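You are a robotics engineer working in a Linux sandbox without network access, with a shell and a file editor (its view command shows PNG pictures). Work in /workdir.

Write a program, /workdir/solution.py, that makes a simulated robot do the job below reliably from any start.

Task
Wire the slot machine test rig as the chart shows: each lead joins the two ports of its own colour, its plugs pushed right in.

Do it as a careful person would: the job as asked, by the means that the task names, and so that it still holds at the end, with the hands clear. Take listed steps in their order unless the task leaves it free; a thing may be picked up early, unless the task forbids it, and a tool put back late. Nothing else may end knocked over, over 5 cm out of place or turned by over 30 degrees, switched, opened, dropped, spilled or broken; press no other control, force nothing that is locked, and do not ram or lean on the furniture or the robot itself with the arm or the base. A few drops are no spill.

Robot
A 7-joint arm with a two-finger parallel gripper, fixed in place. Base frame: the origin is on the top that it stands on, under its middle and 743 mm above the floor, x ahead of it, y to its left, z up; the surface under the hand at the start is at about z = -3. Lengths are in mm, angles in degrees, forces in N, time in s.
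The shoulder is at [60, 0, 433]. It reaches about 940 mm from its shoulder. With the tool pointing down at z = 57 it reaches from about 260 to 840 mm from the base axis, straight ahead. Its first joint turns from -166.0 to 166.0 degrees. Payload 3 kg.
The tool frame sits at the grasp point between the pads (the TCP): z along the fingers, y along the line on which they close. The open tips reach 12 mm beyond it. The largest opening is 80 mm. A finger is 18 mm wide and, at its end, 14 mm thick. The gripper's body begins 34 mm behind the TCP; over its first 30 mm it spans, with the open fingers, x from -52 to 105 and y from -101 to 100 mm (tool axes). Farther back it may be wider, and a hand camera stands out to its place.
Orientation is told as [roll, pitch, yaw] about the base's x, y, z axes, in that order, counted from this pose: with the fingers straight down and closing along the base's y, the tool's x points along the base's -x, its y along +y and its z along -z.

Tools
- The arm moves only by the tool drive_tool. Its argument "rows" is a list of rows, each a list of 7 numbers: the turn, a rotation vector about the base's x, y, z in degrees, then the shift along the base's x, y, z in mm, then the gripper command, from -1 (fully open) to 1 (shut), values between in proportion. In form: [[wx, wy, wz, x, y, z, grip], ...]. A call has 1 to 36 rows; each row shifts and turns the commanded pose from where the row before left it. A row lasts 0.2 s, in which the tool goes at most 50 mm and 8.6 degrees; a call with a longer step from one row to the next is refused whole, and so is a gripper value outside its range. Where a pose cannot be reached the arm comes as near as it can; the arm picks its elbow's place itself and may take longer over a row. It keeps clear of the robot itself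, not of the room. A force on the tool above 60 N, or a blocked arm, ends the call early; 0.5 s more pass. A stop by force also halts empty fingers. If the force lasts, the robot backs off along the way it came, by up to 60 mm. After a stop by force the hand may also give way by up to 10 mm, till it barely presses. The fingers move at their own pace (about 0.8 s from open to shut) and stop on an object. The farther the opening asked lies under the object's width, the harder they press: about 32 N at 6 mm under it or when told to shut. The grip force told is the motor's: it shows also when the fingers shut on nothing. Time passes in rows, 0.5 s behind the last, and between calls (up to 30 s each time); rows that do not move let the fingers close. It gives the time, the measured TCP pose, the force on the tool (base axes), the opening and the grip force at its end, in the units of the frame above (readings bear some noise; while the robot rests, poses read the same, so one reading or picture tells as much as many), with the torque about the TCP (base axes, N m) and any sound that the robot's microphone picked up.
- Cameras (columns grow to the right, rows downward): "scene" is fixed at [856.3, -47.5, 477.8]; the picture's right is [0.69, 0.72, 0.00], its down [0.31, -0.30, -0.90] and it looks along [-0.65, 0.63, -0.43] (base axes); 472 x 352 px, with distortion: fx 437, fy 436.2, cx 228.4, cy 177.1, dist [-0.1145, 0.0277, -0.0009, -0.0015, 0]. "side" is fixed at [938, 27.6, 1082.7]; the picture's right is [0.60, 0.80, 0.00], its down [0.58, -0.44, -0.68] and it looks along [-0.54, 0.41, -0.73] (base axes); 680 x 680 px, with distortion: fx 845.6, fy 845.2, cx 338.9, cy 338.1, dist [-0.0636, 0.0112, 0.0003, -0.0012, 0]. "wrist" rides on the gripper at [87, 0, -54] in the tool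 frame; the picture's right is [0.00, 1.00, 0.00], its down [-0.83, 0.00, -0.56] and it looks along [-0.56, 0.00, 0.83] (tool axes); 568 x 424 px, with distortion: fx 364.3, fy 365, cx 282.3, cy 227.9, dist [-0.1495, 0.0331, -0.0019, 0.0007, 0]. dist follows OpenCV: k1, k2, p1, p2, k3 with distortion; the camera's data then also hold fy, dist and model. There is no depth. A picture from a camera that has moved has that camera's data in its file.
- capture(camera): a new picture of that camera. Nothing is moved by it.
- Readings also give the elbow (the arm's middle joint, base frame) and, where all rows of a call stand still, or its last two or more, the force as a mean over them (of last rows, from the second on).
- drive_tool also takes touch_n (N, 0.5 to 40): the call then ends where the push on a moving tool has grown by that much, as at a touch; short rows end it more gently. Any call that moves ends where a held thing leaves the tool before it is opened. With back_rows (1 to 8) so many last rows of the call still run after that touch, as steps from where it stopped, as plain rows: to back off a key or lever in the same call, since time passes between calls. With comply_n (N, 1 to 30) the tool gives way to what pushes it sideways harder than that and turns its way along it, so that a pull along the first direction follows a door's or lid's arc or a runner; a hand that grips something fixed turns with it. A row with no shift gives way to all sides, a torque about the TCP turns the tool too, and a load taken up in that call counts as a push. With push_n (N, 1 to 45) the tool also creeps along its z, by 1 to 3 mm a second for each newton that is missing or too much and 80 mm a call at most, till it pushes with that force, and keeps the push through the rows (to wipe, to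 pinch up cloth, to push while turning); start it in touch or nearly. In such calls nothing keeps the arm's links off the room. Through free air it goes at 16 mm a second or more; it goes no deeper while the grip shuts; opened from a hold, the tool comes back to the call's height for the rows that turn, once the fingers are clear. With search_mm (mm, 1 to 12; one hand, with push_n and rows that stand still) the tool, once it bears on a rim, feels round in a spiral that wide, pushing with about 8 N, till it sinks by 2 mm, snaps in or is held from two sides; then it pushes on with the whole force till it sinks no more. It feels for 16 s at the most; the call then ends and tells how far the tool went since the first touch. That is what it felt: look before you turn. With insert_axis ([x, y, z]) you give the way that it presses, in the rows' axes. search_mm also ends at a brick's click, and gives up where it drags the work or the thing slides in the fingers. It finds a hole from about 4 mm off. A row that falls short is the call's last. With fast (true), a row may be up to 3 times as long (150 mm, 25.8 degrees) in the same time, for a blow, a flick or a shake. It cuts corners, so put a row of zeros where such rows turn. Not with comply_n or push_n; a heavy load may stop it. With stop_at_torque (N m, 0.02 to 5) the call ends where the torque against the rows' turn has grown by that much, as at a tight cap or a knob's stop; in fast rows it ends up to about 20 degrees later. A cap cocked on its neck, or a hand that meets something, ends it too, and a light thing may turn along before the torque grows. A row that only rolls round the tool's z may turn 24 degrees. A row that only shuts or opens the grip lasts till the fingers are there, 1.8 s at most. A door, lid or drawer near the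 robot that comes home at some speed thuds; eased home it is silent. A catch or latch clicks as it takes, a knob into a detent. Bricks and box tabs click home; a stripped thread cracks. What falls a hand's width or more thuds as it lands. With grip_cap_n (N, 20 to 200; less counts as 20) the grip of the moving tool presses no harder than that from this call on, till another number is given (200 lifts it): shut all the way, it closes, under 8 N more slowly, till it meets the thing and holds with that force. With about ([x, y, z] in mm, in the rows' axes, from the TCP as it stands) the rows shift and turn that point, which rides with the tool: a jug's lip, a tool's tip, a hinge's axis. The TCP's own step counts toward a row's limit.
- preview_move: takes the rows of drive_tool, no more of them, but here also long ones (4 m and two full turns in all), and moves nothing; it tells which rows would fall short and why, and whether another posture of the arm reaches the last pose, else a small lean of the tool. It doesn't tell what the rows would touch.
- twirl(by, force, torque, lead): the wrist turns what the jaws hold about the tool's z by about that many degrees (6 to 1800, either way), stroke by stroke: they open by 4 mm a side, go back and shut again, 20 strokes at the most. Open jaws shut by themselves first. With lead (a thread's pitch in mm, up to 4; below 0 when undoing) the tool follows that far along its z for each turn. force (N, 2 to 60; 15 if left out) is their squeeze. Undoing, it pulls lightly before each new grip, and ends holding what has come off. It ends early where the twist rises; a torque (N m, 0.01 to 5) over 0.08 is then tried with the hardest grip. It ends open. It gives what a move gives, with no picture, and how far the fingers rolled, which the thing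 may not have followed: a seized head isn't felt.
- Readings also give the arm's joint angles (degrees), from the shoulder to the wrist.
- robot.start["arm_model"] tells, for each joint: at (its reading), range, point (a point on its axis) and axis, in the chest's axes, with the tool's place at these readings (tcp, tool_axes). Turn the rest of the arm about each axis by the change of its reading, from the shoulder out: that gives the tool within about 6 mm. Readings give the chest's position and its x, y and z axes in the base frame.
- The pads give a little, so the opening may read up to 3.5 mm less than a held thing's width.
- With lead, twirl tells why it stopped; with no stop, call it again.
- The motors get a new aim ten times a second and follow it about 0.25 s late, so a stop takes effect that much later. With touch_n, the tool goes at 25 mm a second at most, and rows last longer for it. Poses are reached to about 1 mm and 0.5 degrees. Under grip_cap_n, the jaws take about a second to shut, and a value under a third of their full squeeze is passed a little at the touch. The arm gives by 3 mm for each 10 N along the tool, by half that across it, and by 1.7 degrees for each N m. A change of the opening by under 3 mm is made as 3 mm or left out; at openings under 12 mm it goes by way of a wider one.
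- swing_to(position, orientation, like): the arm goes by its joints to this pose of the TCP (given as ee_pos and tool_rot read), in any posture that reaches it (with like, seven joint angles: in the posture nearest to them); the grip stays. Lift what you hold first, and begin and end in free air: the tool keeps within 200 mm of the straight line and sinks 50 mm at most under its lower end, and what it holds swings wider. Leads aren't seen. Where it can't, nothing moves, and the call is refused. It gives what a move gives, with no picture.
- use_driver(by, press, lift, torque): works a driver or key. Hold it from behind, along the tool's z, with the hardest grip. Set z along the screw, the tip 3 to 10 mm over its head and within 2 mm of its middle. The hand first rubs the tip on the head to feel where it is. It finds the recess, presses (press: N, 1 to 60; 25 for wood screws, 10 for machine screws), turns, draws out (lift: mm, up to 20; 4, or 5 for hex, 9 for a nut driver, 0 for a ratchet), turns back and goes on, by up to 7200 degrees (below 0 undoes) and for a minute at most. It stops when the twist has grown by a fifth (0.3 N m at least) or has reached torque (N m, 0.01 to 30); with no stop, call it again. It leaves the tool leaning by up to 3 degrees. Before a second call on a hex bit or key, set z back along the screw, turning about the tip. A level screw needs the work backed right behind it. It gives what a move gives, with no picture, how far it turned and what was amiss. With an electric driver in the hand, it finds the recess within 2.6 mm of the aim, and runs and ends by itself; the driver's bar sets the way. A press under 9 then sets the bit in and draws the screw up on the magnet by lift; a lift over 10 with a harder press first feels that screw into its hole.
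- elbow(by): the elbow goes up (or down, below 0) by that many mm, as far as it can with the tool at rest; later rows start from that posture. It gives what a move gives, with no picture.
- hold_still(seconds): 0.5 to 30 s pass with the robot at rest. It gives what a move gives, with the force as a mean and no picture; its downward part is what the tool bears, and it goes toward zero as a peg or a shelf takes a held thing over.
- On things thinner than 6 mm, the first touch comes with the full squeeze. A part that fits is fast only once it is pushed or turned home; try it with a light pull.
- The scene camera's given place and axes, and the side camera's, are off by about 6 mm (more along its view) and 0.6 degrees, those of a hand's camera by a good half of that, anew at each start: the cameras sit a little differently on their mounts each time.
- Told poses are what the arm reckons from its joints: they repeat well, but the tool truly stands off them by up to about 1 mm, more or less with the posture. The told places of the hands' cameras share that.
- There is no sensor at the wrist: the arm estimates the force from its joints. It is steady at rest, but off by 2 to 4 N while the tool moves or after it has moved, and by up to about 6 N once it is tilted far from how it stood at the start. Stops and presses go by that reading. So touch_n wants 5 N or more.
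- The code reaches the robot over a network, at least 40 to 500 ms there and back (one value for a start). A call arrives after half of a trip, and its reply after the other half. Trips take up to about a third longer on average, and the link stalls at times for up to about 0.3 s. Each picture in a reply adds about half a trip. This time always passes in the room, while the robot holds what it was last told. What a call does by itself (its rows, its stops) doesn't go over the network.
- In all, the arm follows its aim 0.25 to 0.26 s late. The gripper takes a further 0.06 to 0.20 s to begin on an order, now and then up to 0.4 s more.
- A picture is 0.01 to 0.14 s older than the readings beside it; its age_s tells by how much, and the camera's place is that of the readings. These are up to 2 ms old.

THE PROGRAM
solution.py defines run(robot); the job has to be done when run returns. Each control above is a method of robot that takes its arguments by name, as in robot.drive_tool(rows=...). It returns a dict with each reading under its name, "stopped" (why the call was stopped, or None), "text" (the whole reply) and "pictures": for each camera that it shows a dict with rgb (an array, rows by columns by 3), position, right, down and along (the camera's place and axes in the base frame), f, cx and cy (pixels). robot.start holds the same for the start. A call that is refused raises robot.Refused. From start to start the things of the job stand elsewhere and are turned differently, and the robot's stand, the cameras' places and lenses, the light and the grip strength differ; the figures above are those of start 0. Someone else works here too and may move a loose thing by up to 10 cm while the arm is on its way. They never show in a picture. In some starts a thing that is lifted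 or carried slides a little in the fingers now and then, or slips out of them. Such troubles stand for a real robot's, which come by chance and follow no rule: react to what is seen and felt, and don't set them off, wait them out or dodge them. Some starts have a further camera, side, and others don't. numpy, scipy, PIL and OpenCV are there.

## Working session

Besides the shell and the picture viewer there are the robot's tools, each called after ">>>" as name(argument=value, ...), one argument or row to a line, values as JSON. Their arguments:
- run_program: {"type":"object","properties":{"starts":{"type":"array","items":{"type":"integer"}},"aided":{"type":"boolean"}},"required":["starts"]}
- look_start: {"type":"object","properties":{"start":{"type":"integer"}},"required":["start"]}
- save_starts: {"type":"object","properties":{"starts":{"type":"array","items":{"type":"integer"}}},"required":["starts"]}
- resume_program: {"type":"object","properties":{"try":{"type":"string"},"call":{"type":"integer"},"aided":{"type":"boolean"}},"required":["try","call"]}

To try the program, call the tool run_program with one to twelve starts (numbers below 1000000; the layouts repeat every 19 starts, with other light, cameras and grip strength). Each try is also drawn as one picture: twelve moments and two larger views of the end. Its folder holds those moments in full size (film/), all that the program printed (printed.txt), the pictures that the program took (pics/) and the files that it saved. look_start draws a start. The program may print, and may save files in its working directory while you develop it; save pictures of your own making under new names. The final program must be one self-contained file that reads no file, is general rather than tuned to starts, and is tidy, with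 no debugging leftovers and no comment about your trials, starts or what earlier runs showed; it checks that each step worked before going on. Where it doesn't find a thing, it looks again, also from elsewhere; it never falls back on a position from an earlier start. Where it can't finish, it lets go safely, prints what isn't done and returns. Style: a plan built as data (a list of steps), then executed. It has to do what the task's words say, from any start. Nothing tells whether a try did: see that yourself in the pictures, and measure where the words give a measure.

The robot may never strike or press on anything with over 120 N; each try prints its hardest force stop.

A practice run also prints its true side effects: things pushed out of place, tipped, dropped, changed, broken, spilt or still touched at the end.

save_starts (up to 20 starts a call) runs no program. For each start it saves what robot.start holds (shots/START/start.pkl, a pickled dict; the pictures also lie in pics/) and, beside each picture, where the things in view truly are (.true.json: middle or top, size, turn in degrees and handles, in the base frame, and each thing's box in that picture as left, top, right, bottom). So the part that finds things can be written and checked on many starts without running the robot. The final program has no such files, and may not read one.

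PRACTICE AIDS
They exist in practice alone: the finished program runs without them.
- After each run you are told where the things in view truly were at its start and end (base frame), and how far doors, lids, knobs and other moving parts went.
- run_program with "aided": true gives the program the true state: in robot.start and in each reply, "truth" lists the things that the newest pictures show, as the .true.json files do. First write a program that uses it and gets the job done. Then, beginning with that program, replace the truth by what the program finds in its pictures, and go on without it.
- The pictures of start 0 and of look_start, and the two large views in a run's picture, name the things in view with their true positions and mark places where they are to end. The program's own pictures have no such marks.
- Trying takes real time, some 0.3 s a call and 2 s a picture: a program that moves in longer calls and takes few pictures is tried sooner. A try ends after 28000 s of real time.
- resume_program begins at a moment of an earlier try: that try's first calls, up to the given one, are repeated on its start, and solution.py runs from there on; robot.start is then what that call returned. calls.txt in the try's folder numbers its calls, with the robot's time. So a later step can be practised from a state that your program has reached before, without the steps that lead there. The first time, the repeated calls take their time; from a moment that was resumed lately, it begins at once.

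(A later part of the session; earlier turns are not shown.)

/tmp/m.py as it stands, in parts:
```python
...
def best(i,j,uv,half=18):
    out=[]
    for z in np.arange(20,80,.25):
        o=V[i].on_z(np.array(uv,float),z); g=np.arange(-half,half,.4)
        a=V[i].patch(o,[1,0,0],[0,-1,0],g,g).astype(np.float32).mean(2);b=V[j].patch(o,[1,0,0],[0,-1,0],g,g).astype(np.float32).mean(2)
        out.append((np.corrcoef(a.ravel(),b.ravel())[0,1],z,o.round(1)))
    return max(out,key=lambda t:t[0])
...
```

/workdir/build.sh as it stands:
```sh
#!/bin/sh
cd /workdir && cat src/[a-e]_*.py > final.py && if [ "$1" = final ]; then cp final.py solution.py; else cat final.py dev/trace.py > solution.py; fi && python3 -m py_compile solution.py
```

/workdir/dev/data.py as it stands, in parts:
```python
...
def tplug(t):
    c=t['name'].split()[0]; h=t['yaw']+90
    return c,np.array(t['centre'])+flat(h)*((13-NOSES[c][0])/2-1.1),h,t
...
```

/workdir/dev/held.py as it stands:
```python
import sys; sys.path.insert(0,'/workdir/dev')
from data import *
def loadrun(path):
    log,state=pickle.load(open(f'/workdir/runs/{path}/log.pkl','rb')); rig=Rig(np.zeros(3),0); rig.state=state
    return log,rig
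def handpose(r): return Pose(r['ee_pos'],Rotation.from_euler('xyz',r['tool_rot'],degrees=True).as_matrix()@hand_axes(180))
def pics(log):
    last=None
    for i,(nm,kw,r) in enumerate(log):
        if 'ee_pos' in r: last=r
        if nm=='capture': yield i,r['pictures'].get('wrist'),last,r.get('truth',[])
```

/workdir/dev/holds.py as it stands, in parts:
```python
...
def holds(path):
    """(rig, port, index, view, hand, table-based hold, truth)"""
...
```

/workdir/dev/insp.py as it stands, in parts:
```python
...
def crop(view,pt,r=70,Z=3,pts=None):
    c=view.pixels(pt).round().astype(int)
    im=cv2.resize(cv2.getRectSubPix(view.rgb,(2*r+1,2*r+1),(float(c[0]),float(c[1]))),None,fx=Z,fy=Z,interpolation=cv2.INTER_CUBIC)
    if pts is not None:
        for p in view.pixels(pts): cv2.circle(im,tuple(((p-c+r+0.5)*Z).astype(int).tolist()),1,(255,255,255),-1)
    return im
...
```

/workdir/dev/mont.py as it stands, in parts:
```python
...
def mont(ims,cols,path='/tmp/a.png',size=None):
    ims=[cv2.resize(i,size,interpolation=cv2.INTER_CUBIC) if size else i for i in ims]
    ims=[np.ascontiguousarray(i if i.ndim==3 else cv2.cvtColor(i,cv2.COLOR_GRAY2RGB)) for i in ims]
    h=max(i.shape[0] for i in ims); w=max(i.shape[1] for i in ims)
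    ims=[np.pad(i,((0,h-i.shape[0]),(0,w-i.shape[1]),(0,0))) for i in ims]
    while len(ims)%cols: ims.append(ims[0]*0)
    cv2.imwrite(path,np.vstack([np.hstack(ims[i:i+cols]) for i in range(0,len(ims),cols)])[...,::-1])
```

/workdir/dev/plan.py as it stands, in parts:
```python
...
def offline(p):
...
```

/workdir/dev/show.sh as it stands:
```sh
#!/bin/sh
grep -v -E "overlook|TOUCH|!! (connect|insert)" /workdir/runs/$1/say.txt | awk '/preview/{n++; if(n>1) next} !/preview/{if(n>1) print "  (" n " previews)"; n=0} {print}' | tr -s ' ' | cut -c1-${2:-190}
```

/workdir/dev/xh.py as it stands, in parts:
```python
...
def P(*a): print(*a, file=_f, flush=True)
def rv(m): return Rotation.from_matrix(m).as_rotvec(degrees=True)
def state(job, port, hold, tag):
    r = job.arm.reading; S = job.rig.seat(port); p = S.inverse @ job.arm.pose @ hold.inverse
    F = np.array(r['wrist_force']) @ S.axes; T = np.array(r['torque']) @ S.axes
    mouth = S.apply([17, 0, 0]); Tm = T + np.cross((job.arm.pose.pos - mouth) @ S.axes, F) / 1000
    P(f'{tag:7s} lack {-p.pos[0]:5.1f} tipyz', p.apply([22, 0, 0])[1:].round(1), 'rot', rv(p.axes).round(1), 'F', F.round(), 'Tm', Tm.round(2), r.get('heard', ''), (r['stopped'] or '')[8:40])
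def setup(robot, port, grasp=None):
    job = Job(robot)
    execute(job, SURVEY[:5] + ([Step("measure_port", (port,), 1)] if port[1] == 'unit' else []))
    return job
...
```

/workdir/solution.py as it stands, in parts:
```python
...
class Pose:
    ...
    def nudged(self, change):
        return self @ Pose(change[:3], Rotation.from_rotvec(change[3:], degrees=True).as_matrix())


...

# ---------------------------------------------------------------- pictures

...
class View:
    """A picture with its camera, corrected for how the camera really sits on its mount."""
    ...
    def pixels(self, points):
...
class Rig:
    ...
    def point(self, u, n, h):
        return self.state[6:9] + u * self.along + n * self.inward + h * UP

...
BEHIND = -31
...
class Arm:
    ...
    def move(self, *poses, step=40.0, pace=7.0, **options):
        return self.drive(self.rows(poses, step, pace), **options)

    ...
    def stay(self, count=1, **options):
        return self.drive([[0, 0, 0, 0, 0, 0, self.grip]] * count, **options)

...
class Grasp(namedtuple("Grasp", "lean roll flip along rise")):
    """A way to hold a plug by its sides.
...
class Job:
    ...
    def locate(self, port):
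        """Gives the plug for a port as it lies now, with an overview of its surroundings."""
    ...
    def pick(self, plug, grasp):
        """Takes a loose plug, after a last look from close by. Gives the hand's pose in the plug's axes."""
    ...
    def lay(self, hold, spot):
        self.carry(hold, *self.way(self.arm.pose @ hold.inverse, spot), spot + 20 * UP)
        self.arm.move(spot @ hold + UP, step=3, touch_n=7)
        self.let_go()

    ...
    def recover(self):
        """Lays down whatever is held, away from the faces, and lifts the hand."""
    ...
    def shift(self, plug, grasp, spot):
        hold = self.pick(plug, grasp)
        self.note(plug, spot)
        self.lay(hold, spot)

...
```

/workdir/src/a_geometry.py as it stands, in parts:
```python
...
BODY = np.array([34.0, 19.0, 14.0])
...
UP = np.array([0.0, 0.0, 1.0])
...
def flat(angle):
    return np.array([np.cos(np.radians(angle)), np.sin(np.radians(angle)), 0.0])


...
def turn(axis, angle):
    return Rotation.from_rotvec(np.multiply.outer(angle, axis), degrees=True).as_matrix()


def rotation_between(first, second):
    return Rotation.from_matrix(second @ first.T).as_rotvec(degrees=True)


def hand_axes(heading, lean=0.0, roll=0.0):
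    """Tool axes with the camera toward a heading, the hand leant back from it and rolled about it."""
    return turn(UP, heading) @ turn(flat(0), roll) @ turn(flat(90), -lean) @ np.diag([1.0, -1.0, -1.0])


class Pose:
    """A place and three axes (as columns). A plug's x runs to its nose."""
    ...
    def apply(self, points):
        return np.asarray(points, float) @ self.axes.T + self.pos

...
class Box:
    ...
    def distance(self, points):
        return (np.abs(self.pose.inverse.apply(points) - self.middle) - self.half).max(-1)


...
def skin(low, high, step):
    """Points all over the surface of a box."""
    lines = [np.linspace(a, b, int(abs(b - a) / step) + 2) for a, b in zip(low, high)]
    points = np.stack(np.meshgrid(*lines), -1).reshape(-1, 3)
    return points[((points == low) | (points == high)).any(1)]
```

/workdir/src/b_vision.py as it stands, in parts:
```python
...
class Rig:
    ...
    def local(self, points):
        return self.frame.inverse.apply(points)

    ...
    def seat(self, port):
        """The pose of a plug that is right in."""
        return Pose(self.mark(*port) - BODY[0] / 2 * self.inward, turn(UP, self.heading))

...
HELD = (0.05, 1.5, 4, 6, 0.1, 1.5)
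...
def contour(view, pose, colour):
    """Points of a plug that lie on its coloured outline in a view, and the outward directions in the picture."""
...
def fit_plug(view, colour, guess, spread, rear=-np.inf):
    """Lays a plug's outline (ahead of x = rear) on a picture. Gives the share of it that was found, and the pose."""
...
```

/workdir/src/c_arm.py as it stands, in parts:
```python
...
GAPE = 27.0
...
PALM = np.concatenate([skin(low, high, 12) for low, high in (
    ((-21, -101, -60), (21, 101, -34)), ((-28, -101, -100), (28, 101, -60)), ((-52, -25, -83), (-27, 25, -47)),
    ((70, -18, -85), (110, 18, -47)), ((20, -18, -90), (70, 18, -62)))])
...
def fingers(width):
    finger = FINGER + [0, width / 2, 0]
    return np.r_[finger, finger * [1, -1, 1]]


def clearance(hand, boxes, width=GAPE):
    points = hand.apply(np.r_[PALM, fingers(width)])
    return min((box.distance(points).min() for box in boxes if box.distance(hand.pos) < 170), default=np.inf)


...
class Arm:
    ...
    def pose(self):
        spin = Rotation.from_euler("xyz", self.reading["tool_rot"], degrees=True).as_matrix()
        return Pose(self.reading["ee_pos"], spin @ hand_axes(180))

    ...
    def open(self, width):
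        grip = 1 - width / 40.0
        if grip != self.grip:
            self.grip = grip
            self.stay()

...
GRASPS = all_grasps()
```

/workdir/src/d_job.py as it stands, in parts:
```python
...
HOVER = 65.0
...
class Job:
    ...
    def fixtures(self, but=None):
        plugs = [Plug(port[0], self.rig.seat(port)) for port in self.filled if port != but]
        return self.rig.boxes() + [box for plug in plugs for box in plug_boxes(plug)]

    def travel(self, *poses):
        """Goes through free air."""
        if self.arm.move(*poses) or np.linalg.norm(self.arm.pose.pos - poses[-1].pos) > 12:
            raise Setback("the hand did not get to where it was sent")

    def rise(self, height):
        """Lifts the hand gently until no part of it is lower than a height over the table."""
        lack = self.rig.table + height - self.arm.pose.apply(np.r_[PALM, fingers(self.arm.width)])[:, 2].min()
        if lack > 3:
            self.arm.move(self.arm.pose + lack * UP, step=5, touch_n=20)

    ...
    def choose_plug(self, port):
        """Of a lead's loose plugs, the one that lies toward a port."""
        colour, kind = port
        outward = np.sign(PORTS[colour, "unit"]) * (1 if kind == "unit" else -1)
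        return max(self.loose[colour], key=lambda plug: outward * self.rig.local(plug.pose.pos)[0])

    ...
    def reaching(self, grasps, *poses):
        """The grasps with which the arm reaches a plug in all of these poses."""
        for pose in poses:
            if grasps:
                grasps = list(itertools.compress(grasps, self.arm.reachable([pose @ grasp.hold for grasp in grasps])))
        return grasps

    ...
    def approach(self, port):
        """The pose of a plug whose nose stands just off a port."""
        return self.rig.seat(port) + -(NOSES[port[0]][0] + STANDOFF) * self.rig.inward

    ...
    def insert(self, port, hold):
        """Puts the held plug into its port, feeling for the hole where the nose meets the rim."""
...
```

```bash
cd /workdir && cat > /tmp/t.py <<'EOF'
import sys; sys.path.insert(0,'/workdir/dev')
from plan import *
def why(job,pose,g):
    h=pose@g.hold; pts=np.r_[PALM,fingers(GAPE)]; P=h.apply(pts); best=None
    for k,b in enumerate(job.fixtures()):
        d=b.distance(P); i=d.argmin()
        if best is None or d[i]<best[0]: best=(d[i].round(1),k,pts[i].round(),job.rig.local(P[i]).round())
    return best,(h.apply(PALM)[:,2].min()-job.rig.table).round()
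job,ovs=offline('017_start2'); port=('blue','unit')
print(job.rig.state[10:])
for g in job.reaching([g for g in GRASPS if g.firm],job.approach(port))[:8]: print(tuple(g),why(job,job.rig.seat(port),g))
print([tuple(g) for g in job.reaching([g for g in GRASPS if not g.flip],job.approach(port))[:8]])
for p in ('017_start0','017_start2'):
    job,ovs=offline(p); plug=job.choose_plug(port); print(p)
    gs=[(why(job,plug.pose,g),g) for g in job.reaching(GRASPS,plug.pose)]
    for w,g in sorted(gs,key=lambda x:-min(x[0][0][0],4)+x[1].cost/100-min(x[0][1],8))[:8]: print(tuple(g),w)
EOF
python3 /tmp/t.py | sed 's/np.float64//g;s/array//g'
```

```text
[-0.51  1.7  -0.23  2.97 -0.31 -2.97  0.04 -1.69]
(0, -20, 0, -4, 0) (((1.3), 4, ([  21., -101.,  -51.]), ([228.,  -3.,  56.])), (40.0))
(0, -21, 0, -4, 0) (((0.6), 4, ([  28., -101.,  -60.]), ([224.,   4.,  63.])), (38.0))
(0, -22, 0, -4, 0) (((-1.1), 4, ([  28., -101.,  -60.]), ([224.,   4.,  61.])), (37.0))
(0, -19, 0, 2, 0) (((-4.7), 4, ([  21., -101.,  -43.]), ([231.,   3.,  50.])), (41.0))
(-12, -18, 0, -4, 0) (((-7.1), 4, ([  21., -101.,  -43.]), ([233.,   5.,  48.])), (40.0))
(0, -20, 0, 2, 0) (((-4.7), 4, ([  21., -101.,  -51.]), ([228.,   3.,  56.])), (40.0))
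(0, -21, 0, -9, 0) (((0.6), 4, ([  28., -101.,  -60.]), ([224.,  -1.,  63.])), (38.0))
(-12, -16, 0, 2, 0) (((-11.3), 4, ([  21., -101.,  -34.]), ([236.,  10.,  43.])), (43.0))
[(0, -20, 0, -4, 0), (0, -21, 0, -4, 0), (0, -22, 0, -4, 0), (0, -19, 0, 2, 0), (-12, -18, 0, -4, 0), (0, -20, 0, 2, 0), (-12, -19, 0, -4, 0), (0, -21, 0, -9, 0)]
017_start0
(30, -14, 0, -19, 0) (((-3.7), 4, ([  21., -101.,  -34.]), ([250.,   7.,  35.])), (14.0))
(30, -16, 0, -19, 0) (((-4.5), 4, ([  21., -101.,  -34.]), ([249.,   8.,  32.])), (11.0))
(30, -14, 0, -14, 0) (((-5.0), 4, ([  21., -101.,  -43.]), ([248.,   9.,  42.])), (14.0))
(30, -18, 0, -19, 0) (((-5.3), 4, ([  21., -101.,  -34.]), ([248.,   8.,  28.])), (8.0))
(22, -14, 0, -14, 0) (((-5.5), 4, ([  17., -101.,  -60.]), ([244.,   7.,  56.])), (18.0))
(22, -14, 1, -14, 0) (((-5.5), 4, ([-17., 101., -60.]), ([244.,   7.,  56.])), (18.0))
(38, -18, 0, -19, 0) (((-1.7), 4, ([  21., -101.,  -34.]), ([245.,   3.,  28.])), (4.0))
(6, -14, 0, -14, 0) (((-6.1), 4, ([   6., -101.,  -60.]), ([247.,  12.,  52.])), (25.0))
017_start2
(0, -12, 0, -4, 0) (((7.1), 4, ([  28., -101.,  -70.]), ([202.,  -9.,  64.])), (29.0))
(0, -14, 0, -4, 0) (((6.8), 5, ([ 70., -18., -47.]), ([292.,  20.,  59.])), (26.0))
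(0, -16, 0, -4, 0) (((6.1), 4, ([  28., -101.,  -80.]), ([196.,  -8.,  67.])), (23.0))
(6, -14, 0, -4, 0) (((13.4), 4, ([  28., -101.,  -60.]), ([201., -15.,  55.])), (25.0))
(0, -14, 0, -9, 0) (((6.8), 5, ([ 70., -18., -47.]), ([291.,  15.,  59.])), (26.0))
(0, -18, 0, -4, 0) (((5.8), 4, ([  28., -101.,  -80.]), ([194.,  -7.,  64.])), (20.0))
(6, -16, 0, -4, 0) (((13.1), 4, ([  28., -101.,  -60.]), ([199., -15.,  51.])), (22.0))
(0, -19, 0, -4, 0) (((5.6), 4, ([  28., -101.,  -80.]), ([193.,  -7.,  62.])), (19.0))
```

```bash
cd /workdir && cat > dev/ed.py <<'EOF'
class F:
    def __init__(s,name):
        import glob
        s.p=(glob.glob(f'/workdir/src/{name}_*.py') or [name])[0]; s.s=open(s.p).read()
    def __enter__(s): return s
    def __exit__(s,t,*a):
        if t is None: open(s.p,'w').write(s.s)
    def sub(s,a,b,new):
        i=s.s.index(a); j=s.s.index(b,i) if b else len(s.s); s.s=s.s[:i]+new+s.s[j:]
    def rep(s,a,b):
        assert a in s.s,a
        s.s=s.s.replace(a,b)
EOF
PYTHONPATH=dev python3 - <<'EOF'
from ed import F
with F('c') as f:
    f.sub("PALM = np","FINGER =",'''PALM = np.concatenate([skin(low, high, 12) for low, high in (
    ((-21, -101, -100), (21, 101, -34)), ((-28, -50, -100), (28, 50, -60)), ((-52, -25, -83), (-27, 25, -47)),
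    ((70, -18, -85), (110, 18, -47)), ((20, -18, -90), (70, 18, -62)))])
''')
    f.rep('"lean roll flip along rise")','"lean roll flip along rise yaw")')
    f.rep("and the fingers end `rise` higher than they could.\n","and the fingers end `rise` higher than they could.\n    Where room is short, the hand comes down askew by `yaw`.\n")
    f.rep("axes = hand_axes(0, self.lean, self.roll)","axes = hand_axes(self.yaw, self.lean, self.roll)")
    f.rep("return -10 <= self.along <= 4 and","return not self.yaw and -10 <= self.along <= 4 and")
    f.rep(" + 0.4 * self.rise"," + 0.4 * self.rise + abs(self.yaw) / 3")
    f.rep('''    @property
    def behind''','''    @property
    def gape(self):
        return GAPE + 0.45 * abs(self.yaw)

    @property
    def behind''')
    f.sub("    choices = itertools","    grasps = [grasp for",'''    square = itertools.product((-12, 0, 6, 14, 22, 30, 38), [0] + rolls, (0, 1), (-4, -9, 2, 9, -14, -19), (0, 4.5), [0])
    askew = itertools.product((0, 14, 30), (0, 6, -6, 12, -12, 16, -16), [0], (-4, -12), (0, 4.5), (12, -12, 24, -24))
''')
    f.rep("starmap(Grasp, choices)","starmap(Grasp, [*square, *askew])")
with F('b') as f:
    f.rep("[25.0, 10.0] * 4","[25.0, 2.5] * 4")
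with F('d') as f:
    f.rep('''            if clearance(hand, fixtures) < 3.5 or clearance(hand, neighbours) < 1 or hand.apply(PALM)[:, 2].min() < rig.table + 8:
                continue
            points = hand.apply(np.r_[PALM, fingers(GAPE)])''','''            if (clearance(hand, fixtures, grasp.gape) < 3 or clearance(hand, neighbours, grasp.gape) < 1
                    or hand.apply(PALM)[:, 2].min() < rig.table + 8):
                continue
            points = hand.apply(np.r_[PALM, fingers(grasp.gape)])''')
    f.rep("clearance(seat @ grasp.hold, fixtures) > 3]","clearance(seat @ grasp.hold, fixtures) > 2]")
    f.rep("spare = (GAPE - BODY[1])","spare = (grasp.gape - BODY[1])")
    f.rep("arm.grip = 1 - (BODY[1] + 4) / 40","arm.grip = 1 - (grasp.gape - 4) / 40")
    f.rep("< arm.width < 21:","< arm.width < grasp.gape - 6:")
    f.rep('''        arm.open(GAPE)
        self.travel(plug.pose''','''        arm.open(grasp.gape)
        self.travel(plug.pose''')
    f.rep('''        self.arm.open(GAPE)
        self.rise(HOVER)''','''        if self.arm.grip == 1:
            self.arm.open(max(GAPE, self.arm.width + 7))
        self.rise(HOVER)''')
EOF
./build.sh; python3 dev/plan.py 017_start0 017_start2 | grep "'blue', 'unit'"| sed 's/np.int64//g;s/array//g'
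```

```text
   ('blue', 'unit') [356. -29.] -28 best (6, -12, 0, -4, 0, 0) direct None shift ((0, -16, 0, -4, 0, 24), (0), ([ 296., -105.,    7.])) room [] 1.1
   ('blue', 'unit') [313. -50.] -9 best (0, -21, 0, -9, 0, 0) direct ((0, -21, 0, -9, 0, 0), 0) shift None room [] 0.9
```

>>> run_program(
  starts=[9,0,13,2],
  aided=true,
)

```text
start 9: the program ran to its end; ended at 665 s after 418 calls; force stops 0; side effects: none; picture: runs/018_start9/film.png
truly, at the start (base frame, mm): red lead middle [190.0, -470.0, -1.0]; red plug middle [348.0, -461.0, 6.0], turned -15.0 degrees; red plug middle [91.0, -299.0, 6.0], turned -7.0 degrees; yellow lead middle [209.0, -426.0, 1.0]; yellow plug middle [278.0, -406.0, 6.0], turned -24.0 degrees; yellow plug middle [221.0, -334.0, 6.0], turned -40.0 degrees; green lead middle [544.0, -493.0, 1.0]; green plug middle [509.0, -429.0, 6.0], turned -2.0 degrees; green plug middle [623.0, -434.0, 6.0], turned -62.0 degrees; blue lead middle [538.0, -529.0, 1.0]; blue plug middle [387.0, -398.0, 6.0], turned 18.0 degrees; blue plug middle [720.0, -488.0, 6.0], turned -27.0 degrees
truly, at the end (base frame, mm): red lead middle [214.0, -372.0, 10.0]; red plug middle [390.0, -320.0, 28.0], turned -11.0 degrees; red plug middle [75.0, -258.0, 28.0], turned -11.0 degrees; yellow lead middle [265.0, -361.0, 22.0]; yellow plug middle [343.0, -309.0, 28.0], turned -12.0 degrees; yellow plug middle [213.0, -283.0, 29.0], turned -11.0 degrees; green lead middle [533.0, -412.0, 19.0]; green plug middle [485.0, -337.0, 28.0], turned -11.0 degrees; green plug middle [615.0, -363.0, 29.0], turned -10.0 degrees; blue lead middle [547.0, -474.0, 5.0]; blue plug middle [437.0, -330.0, 28.0], turned -11.0 degrees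; blue plug middle [710.0, -449.0, 6.0], turned -13.0 degrees; salami baguette middle [-183.0, -273.0, 21.0], turned -6.0 degrees; serving board middle [-174.0, -229.0, 4.0], turned -11.0 degrees; courgette baguette middle [-165.0, -183.0, 21.0], turned -14.0 degrees; wiring chart middle [407.0, -39.0, 131.0], turned -27.0 degrees
truly, parts that move: white pizza box inner wall turns from 90 (shut) to 0 (open) degrees: 0 at the start, 0 to 0 on the way, 0 at the end
Not done: blue plug at the unit

start 0: the program ran to its end; ended at 456 s after 292 calls; force stops 0; side effects: none; picture: runs/018_start0/film.png
truly, at the start (base frame, mm): red lead middle [324.0, 370.0, -1.0]; red plug middle [188.0, 473.0, 4.0], turned 110.0 degrees; red plug middle [281.0, 183.0, 4.0], turned 131.0 degrees; yellow lead middle [324.0, 388.0, 2.0]; yellow plug middle [265.0, 459.0, 5.0], turned 80.0 degrees; yellow plug middle [255.0, 303.0, 4.0], turned 124.0 degrees; green lead middle [224.0, 620.0, 0.0]; green plug middle [147.0, 573.0, 4.0], turned 83.0 degrees; green plug middle [168.0, 652.0, 4.0], turned 120.0 degrees; blue lead middle [228.0, 687.0, -1.0]; blue plug middle [193.0, 532.0, 4.0], turned 98.0 degrees; blue plug middle [76.0, 817.0, 4.0], turned 75.0 degrees
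truly, at the end (base frame, mm): red lead middle [266.0, 307.0, 8.0]; red plug middle [147.0, 446.0, 27.0], turned 103.0 degrees; red plug middle [220.0, 134.0, 27.0], turned 103.0 degrees; yellow lead middle [236.0, 348.0, 20.0]; yellow plug middle [156.0, 399.0, 27.0], turned 102.0 degrees; yellow plug middle [186.0, 270.0, 27.0], turned 103.0 degrees; green lead middle [173.0, 618.0, 20.0]; green plug middle [123.0, 539.0, 27.0], turned 103.0 degrees; green plug middle [93.0, 669.0, 27.0], turned 102.0 degrees; blue lead middle [193.0, 663.0, 4.0]; blue plug middle [136.0, 493.0, 27.0], turned 103.0 degrees; blue plug middle [76.0, 830.0, 4.0], turned 61.0 degrees; salami baguette middle [340.0, -95.0, 20.0], turned 108.0 degrees; courgette baguette middle [250.0, -116.0, 20.0], turned 100.0 degrees; serving board middle [296.0, -105.0, 3.0], turned 103.0 degrees
Not done: blue plug at the unit

start 13: the program ran to its end; ended at 405 s after 344 calls; force stops 1, the hardest at 107 N; side effects: none; picture: runs/018_start13/film.png
truly, at the start (base frame, mm): red lead middle [449.0, 292.0, -3.0]; red plug middle [308.0, 393.0, 3.0], turned 102.0 degrees; red plug middle [386.0, 137.0, 3.0], turned 122.0 degrees; yellow lead middle [391.0, 298.0, -1.0]; yellow plug middle [316.0, 337.0, 3.0], turned 98.0 degrees; yellow plug middle [326.0, 271.0, 3.0], turned 69.0 degrees; green lead middle [418.0, 543.0, -1.0]; green plug middle [344.0, 528.0, 3.0], turned 43.0 degrees; green plug middle [378.0, 631.0, 3.0], turned 60.0 degrees; blue lead middle [473.0, 513.0, -3.0]; blue plug middle [304.0, 451.0, 3.0], turned 48.0 degrees; blue plug middle [482.0, 688.0, 3.0], turned 48.0 degrees; wiring chart middle [-34.0, 463.0, 128.0], turned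 90.0 degrees
truly, at the end (base frame, mm): red lead middle [339.0, 238.0, 7.0]; red plug middle [284.0, 414.0, 26.0], turned 80.0 degrees; red plug middle [232.0, 98.0, 26.0], turned 81.0 degrees; yellow lead middle [328.0, 291.0, 20.0]; yellow plug middle [274.0, 367.0, 26.0], turned 81.0 degrees; yellow plug middle [253.0, 236.0, 26.0], turned 81.0 degrees; green lead middle [374.0, 566.0, 18.0]; green plug middle [298.0, 509.0, 25.0], turned 81.0 degrees; green plug middle [319.0, 640.0, 26.0], turned 80.0 degrees; blue lead middle [399.0, 621.0, 6.0]; blue plug middle [292.0, 462.0, 26.0], turned 81.0 degrees; blue plug middle [349.0, 783.0, 23.0], turned 94.0 degrees; salami baguette middle [255.0, -160.0, 19.0], turned 86.0 degrees; serving board middle [211.0, -152.0, 2.0], turned 81.0 degrees; courgette baguette middle [164.0, -145.0, 19.0], turned 78.0 degrees
Not done: blue plug at the unit

start 2: the program ran to its end; ended at 782 s after 551 calls; force stops 0; side effects: none; picture: runs/018_start2/film.png
truly, at the start (base frame, mm): red lead middle [341.0, -388.0, 0.0]; red plug middle [557.0, -393.0, 4.0], turned -59.0 degrees; red plug middle [132.0, -312.0, 4.0], turned 47.0 degrees; yellow lead middle [345.0, -333.0, 0.0]; yellow plug middle [396.0, -266.0, 4.0], turned 6.0 degrees; yellow plug middle [288.0, -260.0, 4.0], turned 3.0 degrees; green lead middle [631.0, -358.0, 3.0]; green plug middle [555.0, -306.0, 5.0], turned 14.0 degrees; green plug middle [699.0, -278.0, 4.0], turned -15.0 degrees; blue lead middle [668.0, -348.0, 0.0]; blue plug middle [511.0, -257.0, 4.0], turned 5.0 degrees; blue plug middle [827.0, -253.0, 4.0], turned -8.0 degrees; salami baguette middle [-81.0, -282.0, 20.0], turned 5.0 degrees
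truly, at the end (base frame, mm): red lead middle [330.0, -301.0, 9.0]; red plug middle [490.0, -221.0, 27.0], turned 0.0 degrees; red plug middle [169.0, -219.0, 27.0], turned 0.0 degrees; yellow lead middle [375.0, -284.0, 22.0]; yellow plug middle [442.0, -219.0, 27.0], turned 0.0 degrees; yellow plug middle [310.0, -218.0, 27.0], turned 0.0 degrees; green lead middle [654.0, -286.0, 21.0]; green plug middle [587.0, -220.0, 27.0], turned 1.0 degrees; green plug middle [719.0, -220.0, 27.0], turned 0.0 degrees; blue lead middle [679.0, -346.0, 4.0]; blue plug middle [538.0, -221.0, 27.0], turned 0.0 degrees; blue plug middle [832.0, -284.0, 4.0], turned -4.0 degrees; salami baguette middle [-81.0, -282.0, 20.0], turned 5.0 degrees; serving board middle [-81.0, -237.0, 3.0], turned 0.0 degrees; courgette baguette middle [-80.0, -190.0, 20.0], turned -3.0 degrees
Not done: blue plug at the unit
```

```bash
cd /workdir && for s in 9 0 13 2; do echo "== $s"; grep -o "inspect #[0-9]* .*" runs/018_start$s/say.txt | awk '{printf "%s ", $3}'; echo; dev/show.sh 018_start$s 250 | awk '/^connect/{on=/blue unit/} on' | grep -v -E "^(recover|connect)" | head -24; done
```

```text
== 9
0.30 -0.38 -1.40 -1.34 -0.30 -0.29 -0.27 0.49 -0.53 -1.11 -1.18 -0.45 -0.49 -0.14 
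 = plan_shift [G(6, -19, 0, -4, 0, 0) P(287.8 -105.0 7.0 h0)]
 pick blueP(332.8 -118.0 7.1 h-16) G(6, -19, 0, -4, 0, 0)
 lay p(-5.0 4.2 14.0) P(287.8 -105.0 7.0 h0)
 pick blueP(285.8 -105.3 6.9 h3) G(0, -9, 0, -9, 0, 0)
 #68 t101 [ 285.3 -114.6 61. ] F [-2. -1. -1.] w 0.0 {'touch_n': 14} in row 10: the held thing left the tool; the commanded pose is now 
 pick blueP(293.0 -103.6 6.9 h1) G(0, -9, 0, -9, 0, 0)
 #82 t121 [ 291.7 -113.1 43.4] F [-1. 0. -2.] w 0.0 {'touch_n': 14} in row 6: the held thing left the tool; the commanded pose is now t 
 pick blueP(298.5 -104.0 6.9 h-3) G(0, -9, 0, -9, 0, 0)
 !! check_hold Setback('the plug has slid in the fingers')
 pick blueP(315.3 -80.6 6.9 h3) G(0, -9, 0, -9, 0, 0)
 !! check_hold Setback('the plug has slid in the fingers')
 pick blueP(313.8 -80.2 6.9 h-3) G(0, -9, 0, -9, 0, 0)
 !! check_hold Setback('the plug has slid in the fingers')
 pick blueP(314.6 -80.3 6.9 h-1) G(0, -9, 0, -9, 0, 0)
 !! check_hold Setback('the plug has slid in the fingers')
 pick blueP(315.3 -81.0 6.9 h-2) G(0, -9, 0, -9, 0, 0)
 !! check_hold Setback('the plug has slid in the fingers')
== 0
0.92 -0.86 0.13 -0.29 -0.06 -0.47 -0.09 0.69 -0.81 0.10 -0.01 -0.28 -0.40 -0.22 
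 = plan_shift [G(0, -16, 0, -4, 0, 24) P(294.4 -105.0 7.0 h0)]
 pick blueP(354.4 -31.1 7.1 h-29) G(0, -16, 0, -4, 0, 24)
 !! pick Setback('the plug has moved')
 = plan_shift [G(0, -16, 0, -4, 0, 24) P(294.2 -105.0 7.0 h0)]
 pick blueP(354.2 -31.5 7.2 h-28) G(0, -16, 0, -4, 0, 24)
 !! pick Setback('the plug has moved')
 = plan_shift [G(0, -16, 0, -4, 0, 24) P(294.2 -105.0 7.0 h0)]
 pick blueP(354.2 -31.3 7.1 h-28) G(0, -16, 0, -4, 0, 24)
 !! pick Setback('the plug has moved')
 = plan_shift [G(0, -16, 0, -4, 0, 24) P(293.8 -105.0 7.0 h0)]
 pick blueP(353.8 -31.4 7.1 h-28) G(0, -16, 0, -4, 0, 24)
 !! pick Setback('the plug has moved')
 = plan_shift [None None]
 = plan_shift [G(14, -16, 0, -12, 0, 24) P(293.7 -75.0 7.0 h0)]
 pick blueP(353.7 -31.9 7.2 h-34) G(14, -16, 0, -12, 0, 24)
 !! pick Setback('the fingers did not close on the plug alone')
 = plan_shift [None None]
== 13
None -0.36 -1.66 0.19 -0.39 0.05 0.04 -0.22 -0.32 -1.70 -1.34 -0.39 -0.20 -0.15 -0.39 
 pick blueP(279.8 -166.7 6.9 h-34) G(0, -19, 0, -9, 0, 0)
 !! check_hold Setback('the plug has slid in the fingers')
 pick blueP(315.4 -80.3 6.9 h-1) G(0, -19, 0, -9, 0, 0)
 hold #75 [-0. 1.2 1.9] [-0. 0. -0.] w 19.2
 #94 t114 [340.9 -24.8 49.7] F [2. 1. 4.] w 0.0 {} in row 1: the force on the tool passed its limit at 107 N (the read 
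 push 7:6.8 12:6.7 19:6.6 22:6.7 28:6.6 28:6.6 35:6.6 38:6.5 40:6.6 44:6.6 46:6.5 50:6.4 47:6.3 32:-0.6 = -0.85
 inspect #105 None
 = plan_shift [None None]
 = plan_shift [None None]
 = plan_shift [None None]
 = plan_shift [None None]
 = plan_shift [None None]
== 2
-0.33 0.42 -1.77 -1.08 0.19 -0.14 -0.21 -0.53 0.65 -1.50 0.17 0.01 -0.03 -0.24 
 pick blueP(313.5 -49.1 7.2 h-9) G(0, -21, 0, -9, 0, 0)
 !! check_hold Setback('the plug has slid in the fingers')
 = plan_shift [G(0, -21, 0, -4, 0, 0) P(303.8 -75.0 7.0 h0)]
 pick blueP(318.8 -76.3 7.2 h7) G(0, -21, 0, -4, 0, 0)
 lay p(-4.6 4.4 14.7) P(303.8 -75.0 7.0 h0)
 = plan_shift [G(0, -16, 0, -4, 0, -12) P(291.8 -90.0 7.0 h0)]
 pick blueP(306.8 -73.4 7.2 h12) G(0, -16, 0, -4, 0, -12)
 lay p(-4.5 3.3 12.8) P(291.8 -90.0 7.0 h0)
 #96 preview row 1, 2, 3, 4, 5 (row 1: the arm is stretched; short by 13.0 mm and 25.0 degrees; another
 (2 previews)
 = plan_shift [G(6, -18, 0, -4, 0, 0) P(293.2 -90.0 7.0 h0)]
 pick blueP(293.2 -87.3 7.1 h14) G(6, -18, 0, -4, 0, 0)
 lay p(-4.5 4.0 14.5) P(293.2 -90.0 7.0 h0)
 #113 preview row 1, 2, 3, 4, 5 (row 1: the arm is stretched; short by 13.0 mm and 26.0 degrees; another
 (2 previews)
 = plan_shift [G(6, -18, 0, -4, 0, 0) P(293.1 -90.0 7.0 h0)]
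 pick blueP(293.1 -90.2 7.2 h13) G(6, -18, 0, -4, 0, 0)
 lay p(-4.8 4.0 14.1) P(293.1 -90.0 7.0 h0)
 = plan_shift [G(6, -19, 0, -4, 0, 0) P(294.3 -90.0 7.0 h0)]
 pick blueP(294.3 -90.4 7.1 h12) G(6, -19, 0, -4, 0, 0)
 lay p(-4.5 4.2 15.0) P(294.3 -90.0 7.0 h0)
 = plan_shift [G(6, -20, 0, -4, 0, 0) P(285.1 -105.0 7.0 h0)]
 pick blueP(300.1 -88.2 7.2 h10) G(6, -20, 0, -4, 0, 0)
 lay p(-4.8 4.5 15.7) P(285.1 -105.0 7.0 h0)
```

```bash
cd /workdir && cat > /tmp/t.py <<'EOF'
import sys; sys.path.insert(0,'/workdir/dev')
from holds import *
ims=[]
for path,cnt in (('018_start9',3),('018_start13',2),('018_start2',1)):
    for rig,i,v,hand,t in holds(path)[:cnt]:
        true=Pose(t[1],turn(UP,t[2])@turn(flat(90),90-t[3]['tilt']))
        sc,pose=fit_plug(v,t[0],true,(2,2,2,8,2,2)); d=true.inverse@pose
        print(path,i,t[0],round(sc,2),d.pos.round(1),rotation_between(np.eye(3),d.axes).round(1),'true hold',true.inverse.apply(hand.pos).round(1),t[3]['tilt'], round(fit_plug(v,t[0],true,HELD,-8)[0],2))
        ims.append(crop(v,pose.pos,90,2,pose.apply(contour(v,pose,t[0])[0])))
print(t[3])
log,rig=loadrun('018_start9')
for i in range(62,70):
    nm,kw,r=log[i]
    if 'ee_pos' in r: print(i,nm,rig.local(r['ee_pos']),r['gripper_width'],r['gripper_force'],r['wrist_force'],[(rig.local(tplug(t)[1]).round(),t['tilt']) for t in r.get('truth',[]) if t['name']=='blue plug' and rig.local(t['centre'])[0]>200])
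log,rig=loadrun('018_start0')
ims+=[cv2.resize(p['rgb'],(485,362)) for i,p,l,t in pics(log) if 42<i<50][:2]
mont(ims,4)
EOF
python3 /tmp/t.py
```

```text
018_start9 97 blue 0.67 [-1.2 -0.2  1.4] [-1.9 -6.9  0.9] true hold [-8.2  0.5 10.1] 90 0.63
018_start9 117 blue 0.7 [-1.6 -0.5  1.6] [-1.5 -6.2  1.1] true hold [-9.7  0.4 10.2] 90 0.44
018_start9 133 yellow 0.98 [-0.1 -0.4 -0.6] [-0.  -0.9 -0.2] true hold [-3.4 -0.7  8.5] 90 0.97
018_start13 55 blue 0.57 [-6.4 -0.7 -3.3] [-9.3 -6.1  2.3] true hold [-8.9  4.3 13.4] 91 0.23
018_start13 75 blue 0.6 [-3.8 -0.7 -3.1] [-11.9  -3.8   0.8] true hold [-8.9  4.5 12.4] 90 0.37
018_start2 54 blue 0.31 [-2.1 -0.5 -1.1] [-7.5 -0.9  0.7] true hold [-10.6   4.1  13.8] 90 0.33
{'name': 'blue plug', 'centre': [858.0, -235.0, 23.0], 'size': [19.0, 14.0, 55.0], 'yaw': 0.0, 'tilt': 90, 'foot_top_z': [15.0, 31.0]}
63 drive_tool [ 283.66 -114.73   16.46] 26.9 0.1 [0.2, 0.0, 2.2] [(array([ 285., -106.,    7.]), 90)]
64 drive_tool [ 284.39 -113.77   16.56] 26.9 0.2 [0.1, 0.3, 2.5] [(array([ 285., -106.,    7.]), 90)]
65 drive_tool [ 283.97 -115.28   16.46] 22.9 0.0 [0.7, 0.5, 1.5] [(array([ 285., -106.,    7.]), 90)]
66 drive_tool [ 284.84 -114.5    16.86] 18.6 56.0 [-1.2, 0.8, 3.9] [(array([ 285., -105.,    7.]), 90)]
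67 drive_tool [ 284.93 -114.48   16.86] 18.6 56.4 [-0.9, 0.6, 4.1] [(array([ 285., -105.,    7.]), 90)]
68 drive_tool [ 285.27 -114.62   60.96] 0.0 42.7 [-1.8, -0.9, -0.6] [(array([ 292., -105.,    7.]), 90)]
69 drive_tool [ 285.25 -114.52   60.76] 27.0 0.0 [-2.2, -1.0, -0.8] [(array([ 292., -105.,    7.]), 90)]
```

View /tmp/a.png

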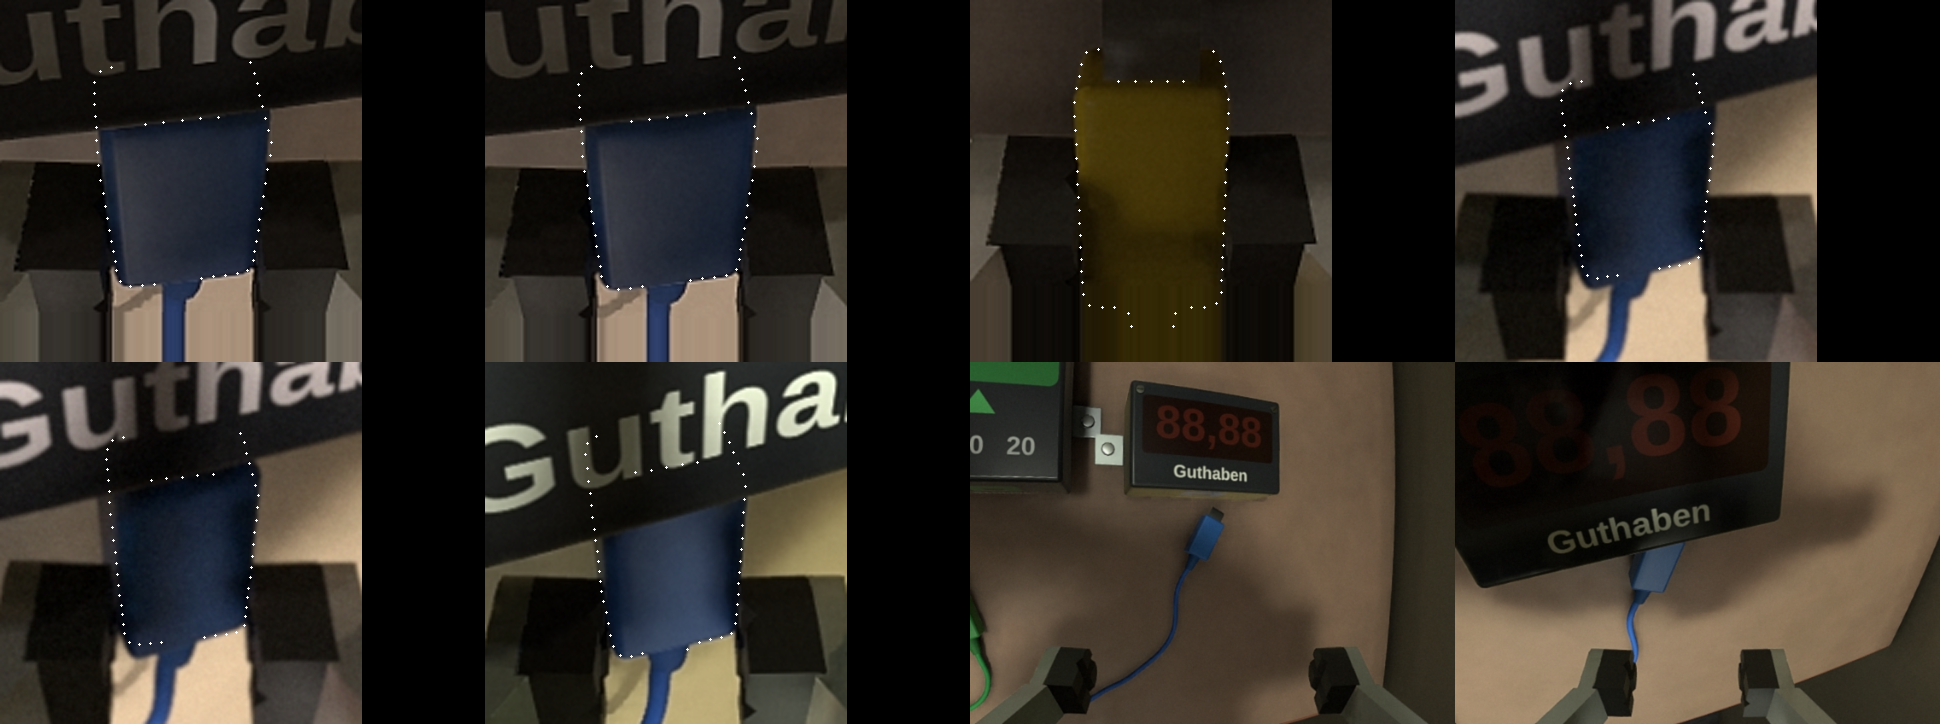

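```bash
cd /workdir && cat > dev/x4.py <<'EOF'
import pickle
def run(robot):
    port = ('blue', 'hub')
    job = setup(robot, port); arm = job.arm; rig = job.rig; n = rig.inward; keep = []
    spot = Pose(rig.point(40, -100, 7), turn(UP, rig.heading))
    def report(tag, hold):
        r = robot.capture(camera='wrist'); v = View(r['pictures']['wrist'], rig.mount); e = arm.pose @ hold.inverse
        sc, pose = max((fit_plug(v, 'blue', e.nudged(np.r_[0, 0, 0, a, 0, 0]), (0.3, 2, 3, 10, 3, 2)) for a in (0, -6, -12)), key=lambda f: f[0]); d = e.inverse @ pose
        t = min([t for t in r['truth'] if 'plug' in t['name']], key=lambda t: np.linalg.norm(t['centre'] - e.pos))
        P('  ', tag, 'w', arm.width, 'gf', arm.reading['gripper_force'], round(sc, 2), d.pos.round(1), rv(d.axes).round(1), 'tall', t['foot_top_z'][1] - t['foot_top_z'][0], t['tilt'])
        keep.append((tag, v.rgb, v.pixels(pose.apply(contour(v, pose, 'blue')[0]))))
    for g, cap in [(Grasp(0, -r, 0, al, rise, 0), cap) for r, al, rise, cap in (
        (9, -9, 0, 200), (9, -4, 0, 200), (9, -4, 3, 200), (14, -4, 0, 200), (14, -4, 2, 200), (20, -4, -1.5, 200), (20, -4, 0, 200), (20, -4, 0, 20), (20, -4, 1.2, 200),
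        (24, -4, -1.5, 200), (24, -4, 0, 200), (28, -4, -1.5, 200), (0, -27, 0, 200), (20, -27, -1, 200))]:
      try:
        plug, ov = job.locate(port)
        if np.linalg.norm(plug.pose.pos - spot.pos) > 30:
            job.shift(plug, GRASPS[0], spot); plug, ov = job.locate(port)
        arm.stay(1, grip_cap_n=cap)
        global BEHIND; BEHIND = -27
        hold = job.pick(plug, g); P(tuple(g), cap, 'z err', round(hold.pos[2] - g.hold.pos[2], 1), 'F', arm.force)
        report('table', hold)
        arm.move(arm.pose + 40 * UP, step=5); report('up', hold)
        arm.stay(36); arm.stay(36); report('later', hold)
        job.lay(hold, spot)
      except Setback as e: P(tuple(g), e, arm.width); job.recover()
      job.loose['blue'] = []
    pickle.dump(keep, open('keep.pkl', 'wb'))
EOF
cat src/[a-e]_*.py dev/xh.py dev/x4.py > solution.py
```

```text
(no output)
```

>>> run_program(
  starts=[9],
  aided=true,
)

```text
start 9: the program ran to its end; ended at 692 s after 384 calls; force stops 1, the hardest at 60 N; side effects: none; picture: runs/019_start9/film.png
truly, at the start (base frame, mm): red lead middle [190.0, -470.0, -1.0]; red plug middle [348.0, -461.0, 6.0], turned -15.0 degrees; red plug middle [91.0, -299.0, 6.0], turned -7.0 degrees; yellow lead middle [209.0, -426.0, 1.0]; yellow plug middle [278.0, -406.0, 6.0], turned -24.0 degrees; yellow plug middle [221.0, -334.0, 6.0], turned -40.0 degrees; green lead middle [544.0, -493.0, 1.0]; green plug middle [509.0, -429.0, 6.0], turned -2.0 degrees; green plug middle [623.0, -434.0, 6.0], turned -62.0 degrees; blue lead middle [538.0, -529.0, 1.0]; blue plug middle [387.0, -398.0, 6.0], turned 18.0 degrees; blue plug middle [720.0, -488.0, 6.0], turned -27.0 degrees
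truly, at the end (base frame, mm): red lead middle [190.0, -470.0, -1.0]; red plug middle [348.0, -461.0, 6.0], turned -15.0 degrees; red plug middle [91.0, -299.0, 6.0], turned -7.0 degrees; yellow lead middle [209.0, -426.0, 1.0]; yellow plug middle [278.0, -406.0, 6.0], turned -24.0 degrees; yellow plug middle [221.0, -334.0, 6.0], turned -40.0 degrees; green lead middle [544.0, -493.0, 1.0]; green plug middle [509.0, -429.0, 6.0], turned -2.0 degrees; green plug middle [623.0, -434.0, 6.0], turned -62.0 degrees; blue lead middle [547.0, -539.0, 1.0]; blue plug middle [436.0, -413.0, 6.0], turned -13.0 degrees; blue plug middle [721.0, -489.0, 6.0], turned -21.0 degrees; wiring chart middle [407.0, -39.0, 131.0], turned -27.0 degrees
```

```bash
cd /workdir && cat runs/019_start9/say.txt | tr -s ' '
```

```text
(0, -9, 0, -9, 0, 0) 200 z err 0.3 F [ 0.3 -1.2 1.6]
 table w 18.7 gf 56.0 0.94 [0.6 0.8 0.7] [-0.7 0. 0.3] tall 15.0 90
 up w 18.7 gf 56.3 1.0 [ 0. 0.9 -0.5] [-1.4 0.8 -0.1] tall 14.0 90
 later w 18.6 gf 56.5 1.0 [-0.1 0.9 -0.4] [-2.2 0.8 0.1] tall 15.0 90
(0, -9, 0, -4, 0, 0) 200 z err 0.1 F [ 0.4 -1.5 2.5]
 table w 18.9 gf 56.3 0.93 [0.4 0.9 0.6] [ 0.2 -0.2 0.3] tall 15.0 90
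 up w 18.9 gf 56.2 0.88 [-0.3 0.6 0.1] [-0.9 0.1 0.8] tall 15.0 90
 later w 18.7 gf 56.0 0.87 [-0.3 0.8 0.1] [-1.5 0.2 0.8] tall 15.0 90
(0, -9, 0, -4, 3, 0) 200 z err 0.5 F [ 0.4 -0.7 1.3]
 table w 18.3 gf 55.7 1.0 [ 0.1 0.7 -0.1] [-0.2 0.9 -0.3] tall 15.0 90
 up w 18.3 gf 56.5 1.0 [-0.2 0.5 -0. ] [-0.5 0.9 -0.4] tall 14.0 90
 later w 18.2 gf 55.6 1.0 [-0.2 0.5 -0.1] [-0.8 1.1 -0.4] tall 15.0 90
(0, -14, 0, -4, 0, 0) 200 z err 0.3 F [-1.5 -1.5 2.4]
 table w 19.2 gf 56.5 0.91 [-0.1 0.5 -0.3] [-3.4 0.1 0.1] tall 15.0 90
 up w 19.2 gf 55.5 0.94 [-0.4 0.8 -0.7] [-0.7 0.5 -0.1] tall 15.0 90
 later w 19.1 gf 55.7 0.94 [-0.4 0.7 -0.5] [-3.3 0.4 0.7] tall 15.0 90
(0, -14, 0, -4, 2, 0) 200 z err 0.8 F [ 0.8 -1.9 2.7]
 table w 18.6 gf 56.4 0.82 [-0.1 0.3 -0.3] [-2.1 0.2 0.3] tall 15.0 90
 up w 18.6 gf 55.7 0.84 [-0.3 0.5 -0.9] [-2.7 0.5 0.6] tall 15.0 90
 later w 18.6 gf 56.3 0.84 [-0.3 0.5 -0.7] [-2.8 0.6 0.5] tall 14.0 90
(0, -20, 0, -4, -1.5, 0) 200 z err 1.9 F [-4.6 3.8 14. ]
 table w 19.2 gf 55.4 0.81 [ 0.2 0.7 -0.4] [-0.7 0.2 0.9] tall 15.0 90
 up w 19.2 gf 55.9 0.74 [-0.2 -0. -1. ] [-7.1 -0.5 2. ] tall 14.0 90
 later w 19.2 gf 55.8 0.67 [-0.2 0.1 -1. ] [-7.4 -0.5 1.5] tall 15.0 90
(0, -20, 0, -4, 0, 0) 200 z err 0.8 F [-0.6 -2.3 3.6]
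 table w 19.2 gf 55.6 0.69 [-0.1 0.4 -0.7] [-3.2 -0.1 0.4] tall 15.0 90
 up w 19.2 gf 55.7 0.72 [-0.3 -0.2 -0.9] [-5.8 0.2 2. ] tall 15.0 90
 later w 19.2 gf 56.1 0.76 [-0.3 -0.3 -1.1] [-8. -0.4 1.5] tall 15.0 90
(0, -20, 0, -4, 0, 0) 20 z err 0.3 F [-2. -0.9 3.4]
 table w 20.0 gf 16.9 0.9 [-0. 0.9 0.6] [ 0.4 -0.4 1.1] tall 15.0 90
 up w 20.0 gf 16.6 0.96 [-0.7 0.9 -0.6] [0. 0.3 0.6] tall 15.0 90
 later w 20.0 gf 16.6 0.96 [-0.7 0.9 -0.4] [-0. 0.3 0.5] tall 15.0 90
(0, -20, 0, -4, 1.2, 0) 200 z err -0.0 F [-0.8 -0.5 3.2]
 table w 19.1 gf 55.4 0.68 [ 0. 0.1 -0.9] [-1.7 0.2 0.7] tall 15.0 90
 up w 19.1 gf 56.0 0.73 [-0.3 -0.1 -1. ] [-7.3 -0.1 1.9] tall 15.0 90
 later w 19.0 gf 56.3 0.71 [-0.2 0. -1.1] [-7.2 0.2 1.9] tall 14.0 90
(0, -24, 0, -4, -1.5, 0) the fingers did not close on the plug alone 0.0
(0, -24, 0, -4, 0, 0) the fingers did not close on the plug alone 0.0
(0, -28, 0, -4, -1.5, 0) the fingers did not close on the plug alone 0.0
(0, 0, 0, -27, 0, 0) 200 z err 0.4 F [-0.8 -1.3 0.9]
 table w 7.5 gf 56.5 1.0 [0.6 0.2 0.9] [ 0.2 0.1 -1.2] tall 15.0 90
 up w 7.5 gf 56.2 1.0 [-0.2 0.2 -0.3] [-0. 1.3 -1.3] tall 14.0 90
 later w 7.5 gf 55.8 0.96 [-0.1 0.2 -0.4] [ 0.2 1.4 -1.2] tall 14.0 90
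(0, -20, 0, -27, -1, 0) 200 z err 0.4 F [-0.7 -1.4 3.8]
 table w 5.9 gf 56.1 0.33 [-0.2 -1.7 -1.1] [-12. -0.5 -0.1] tall 16.0 91
 up w 5.9 gf 55.9 0.75 [ 0.6 -0.2 0.2] [ 0.4 0.2 -1. ] tall 15.0 90
 later w 5.9 gf 55.7 0.77 [-0.3 -1.6 -1.1] [-11.8 -0.6 -0.1] tall 16.0 90
```

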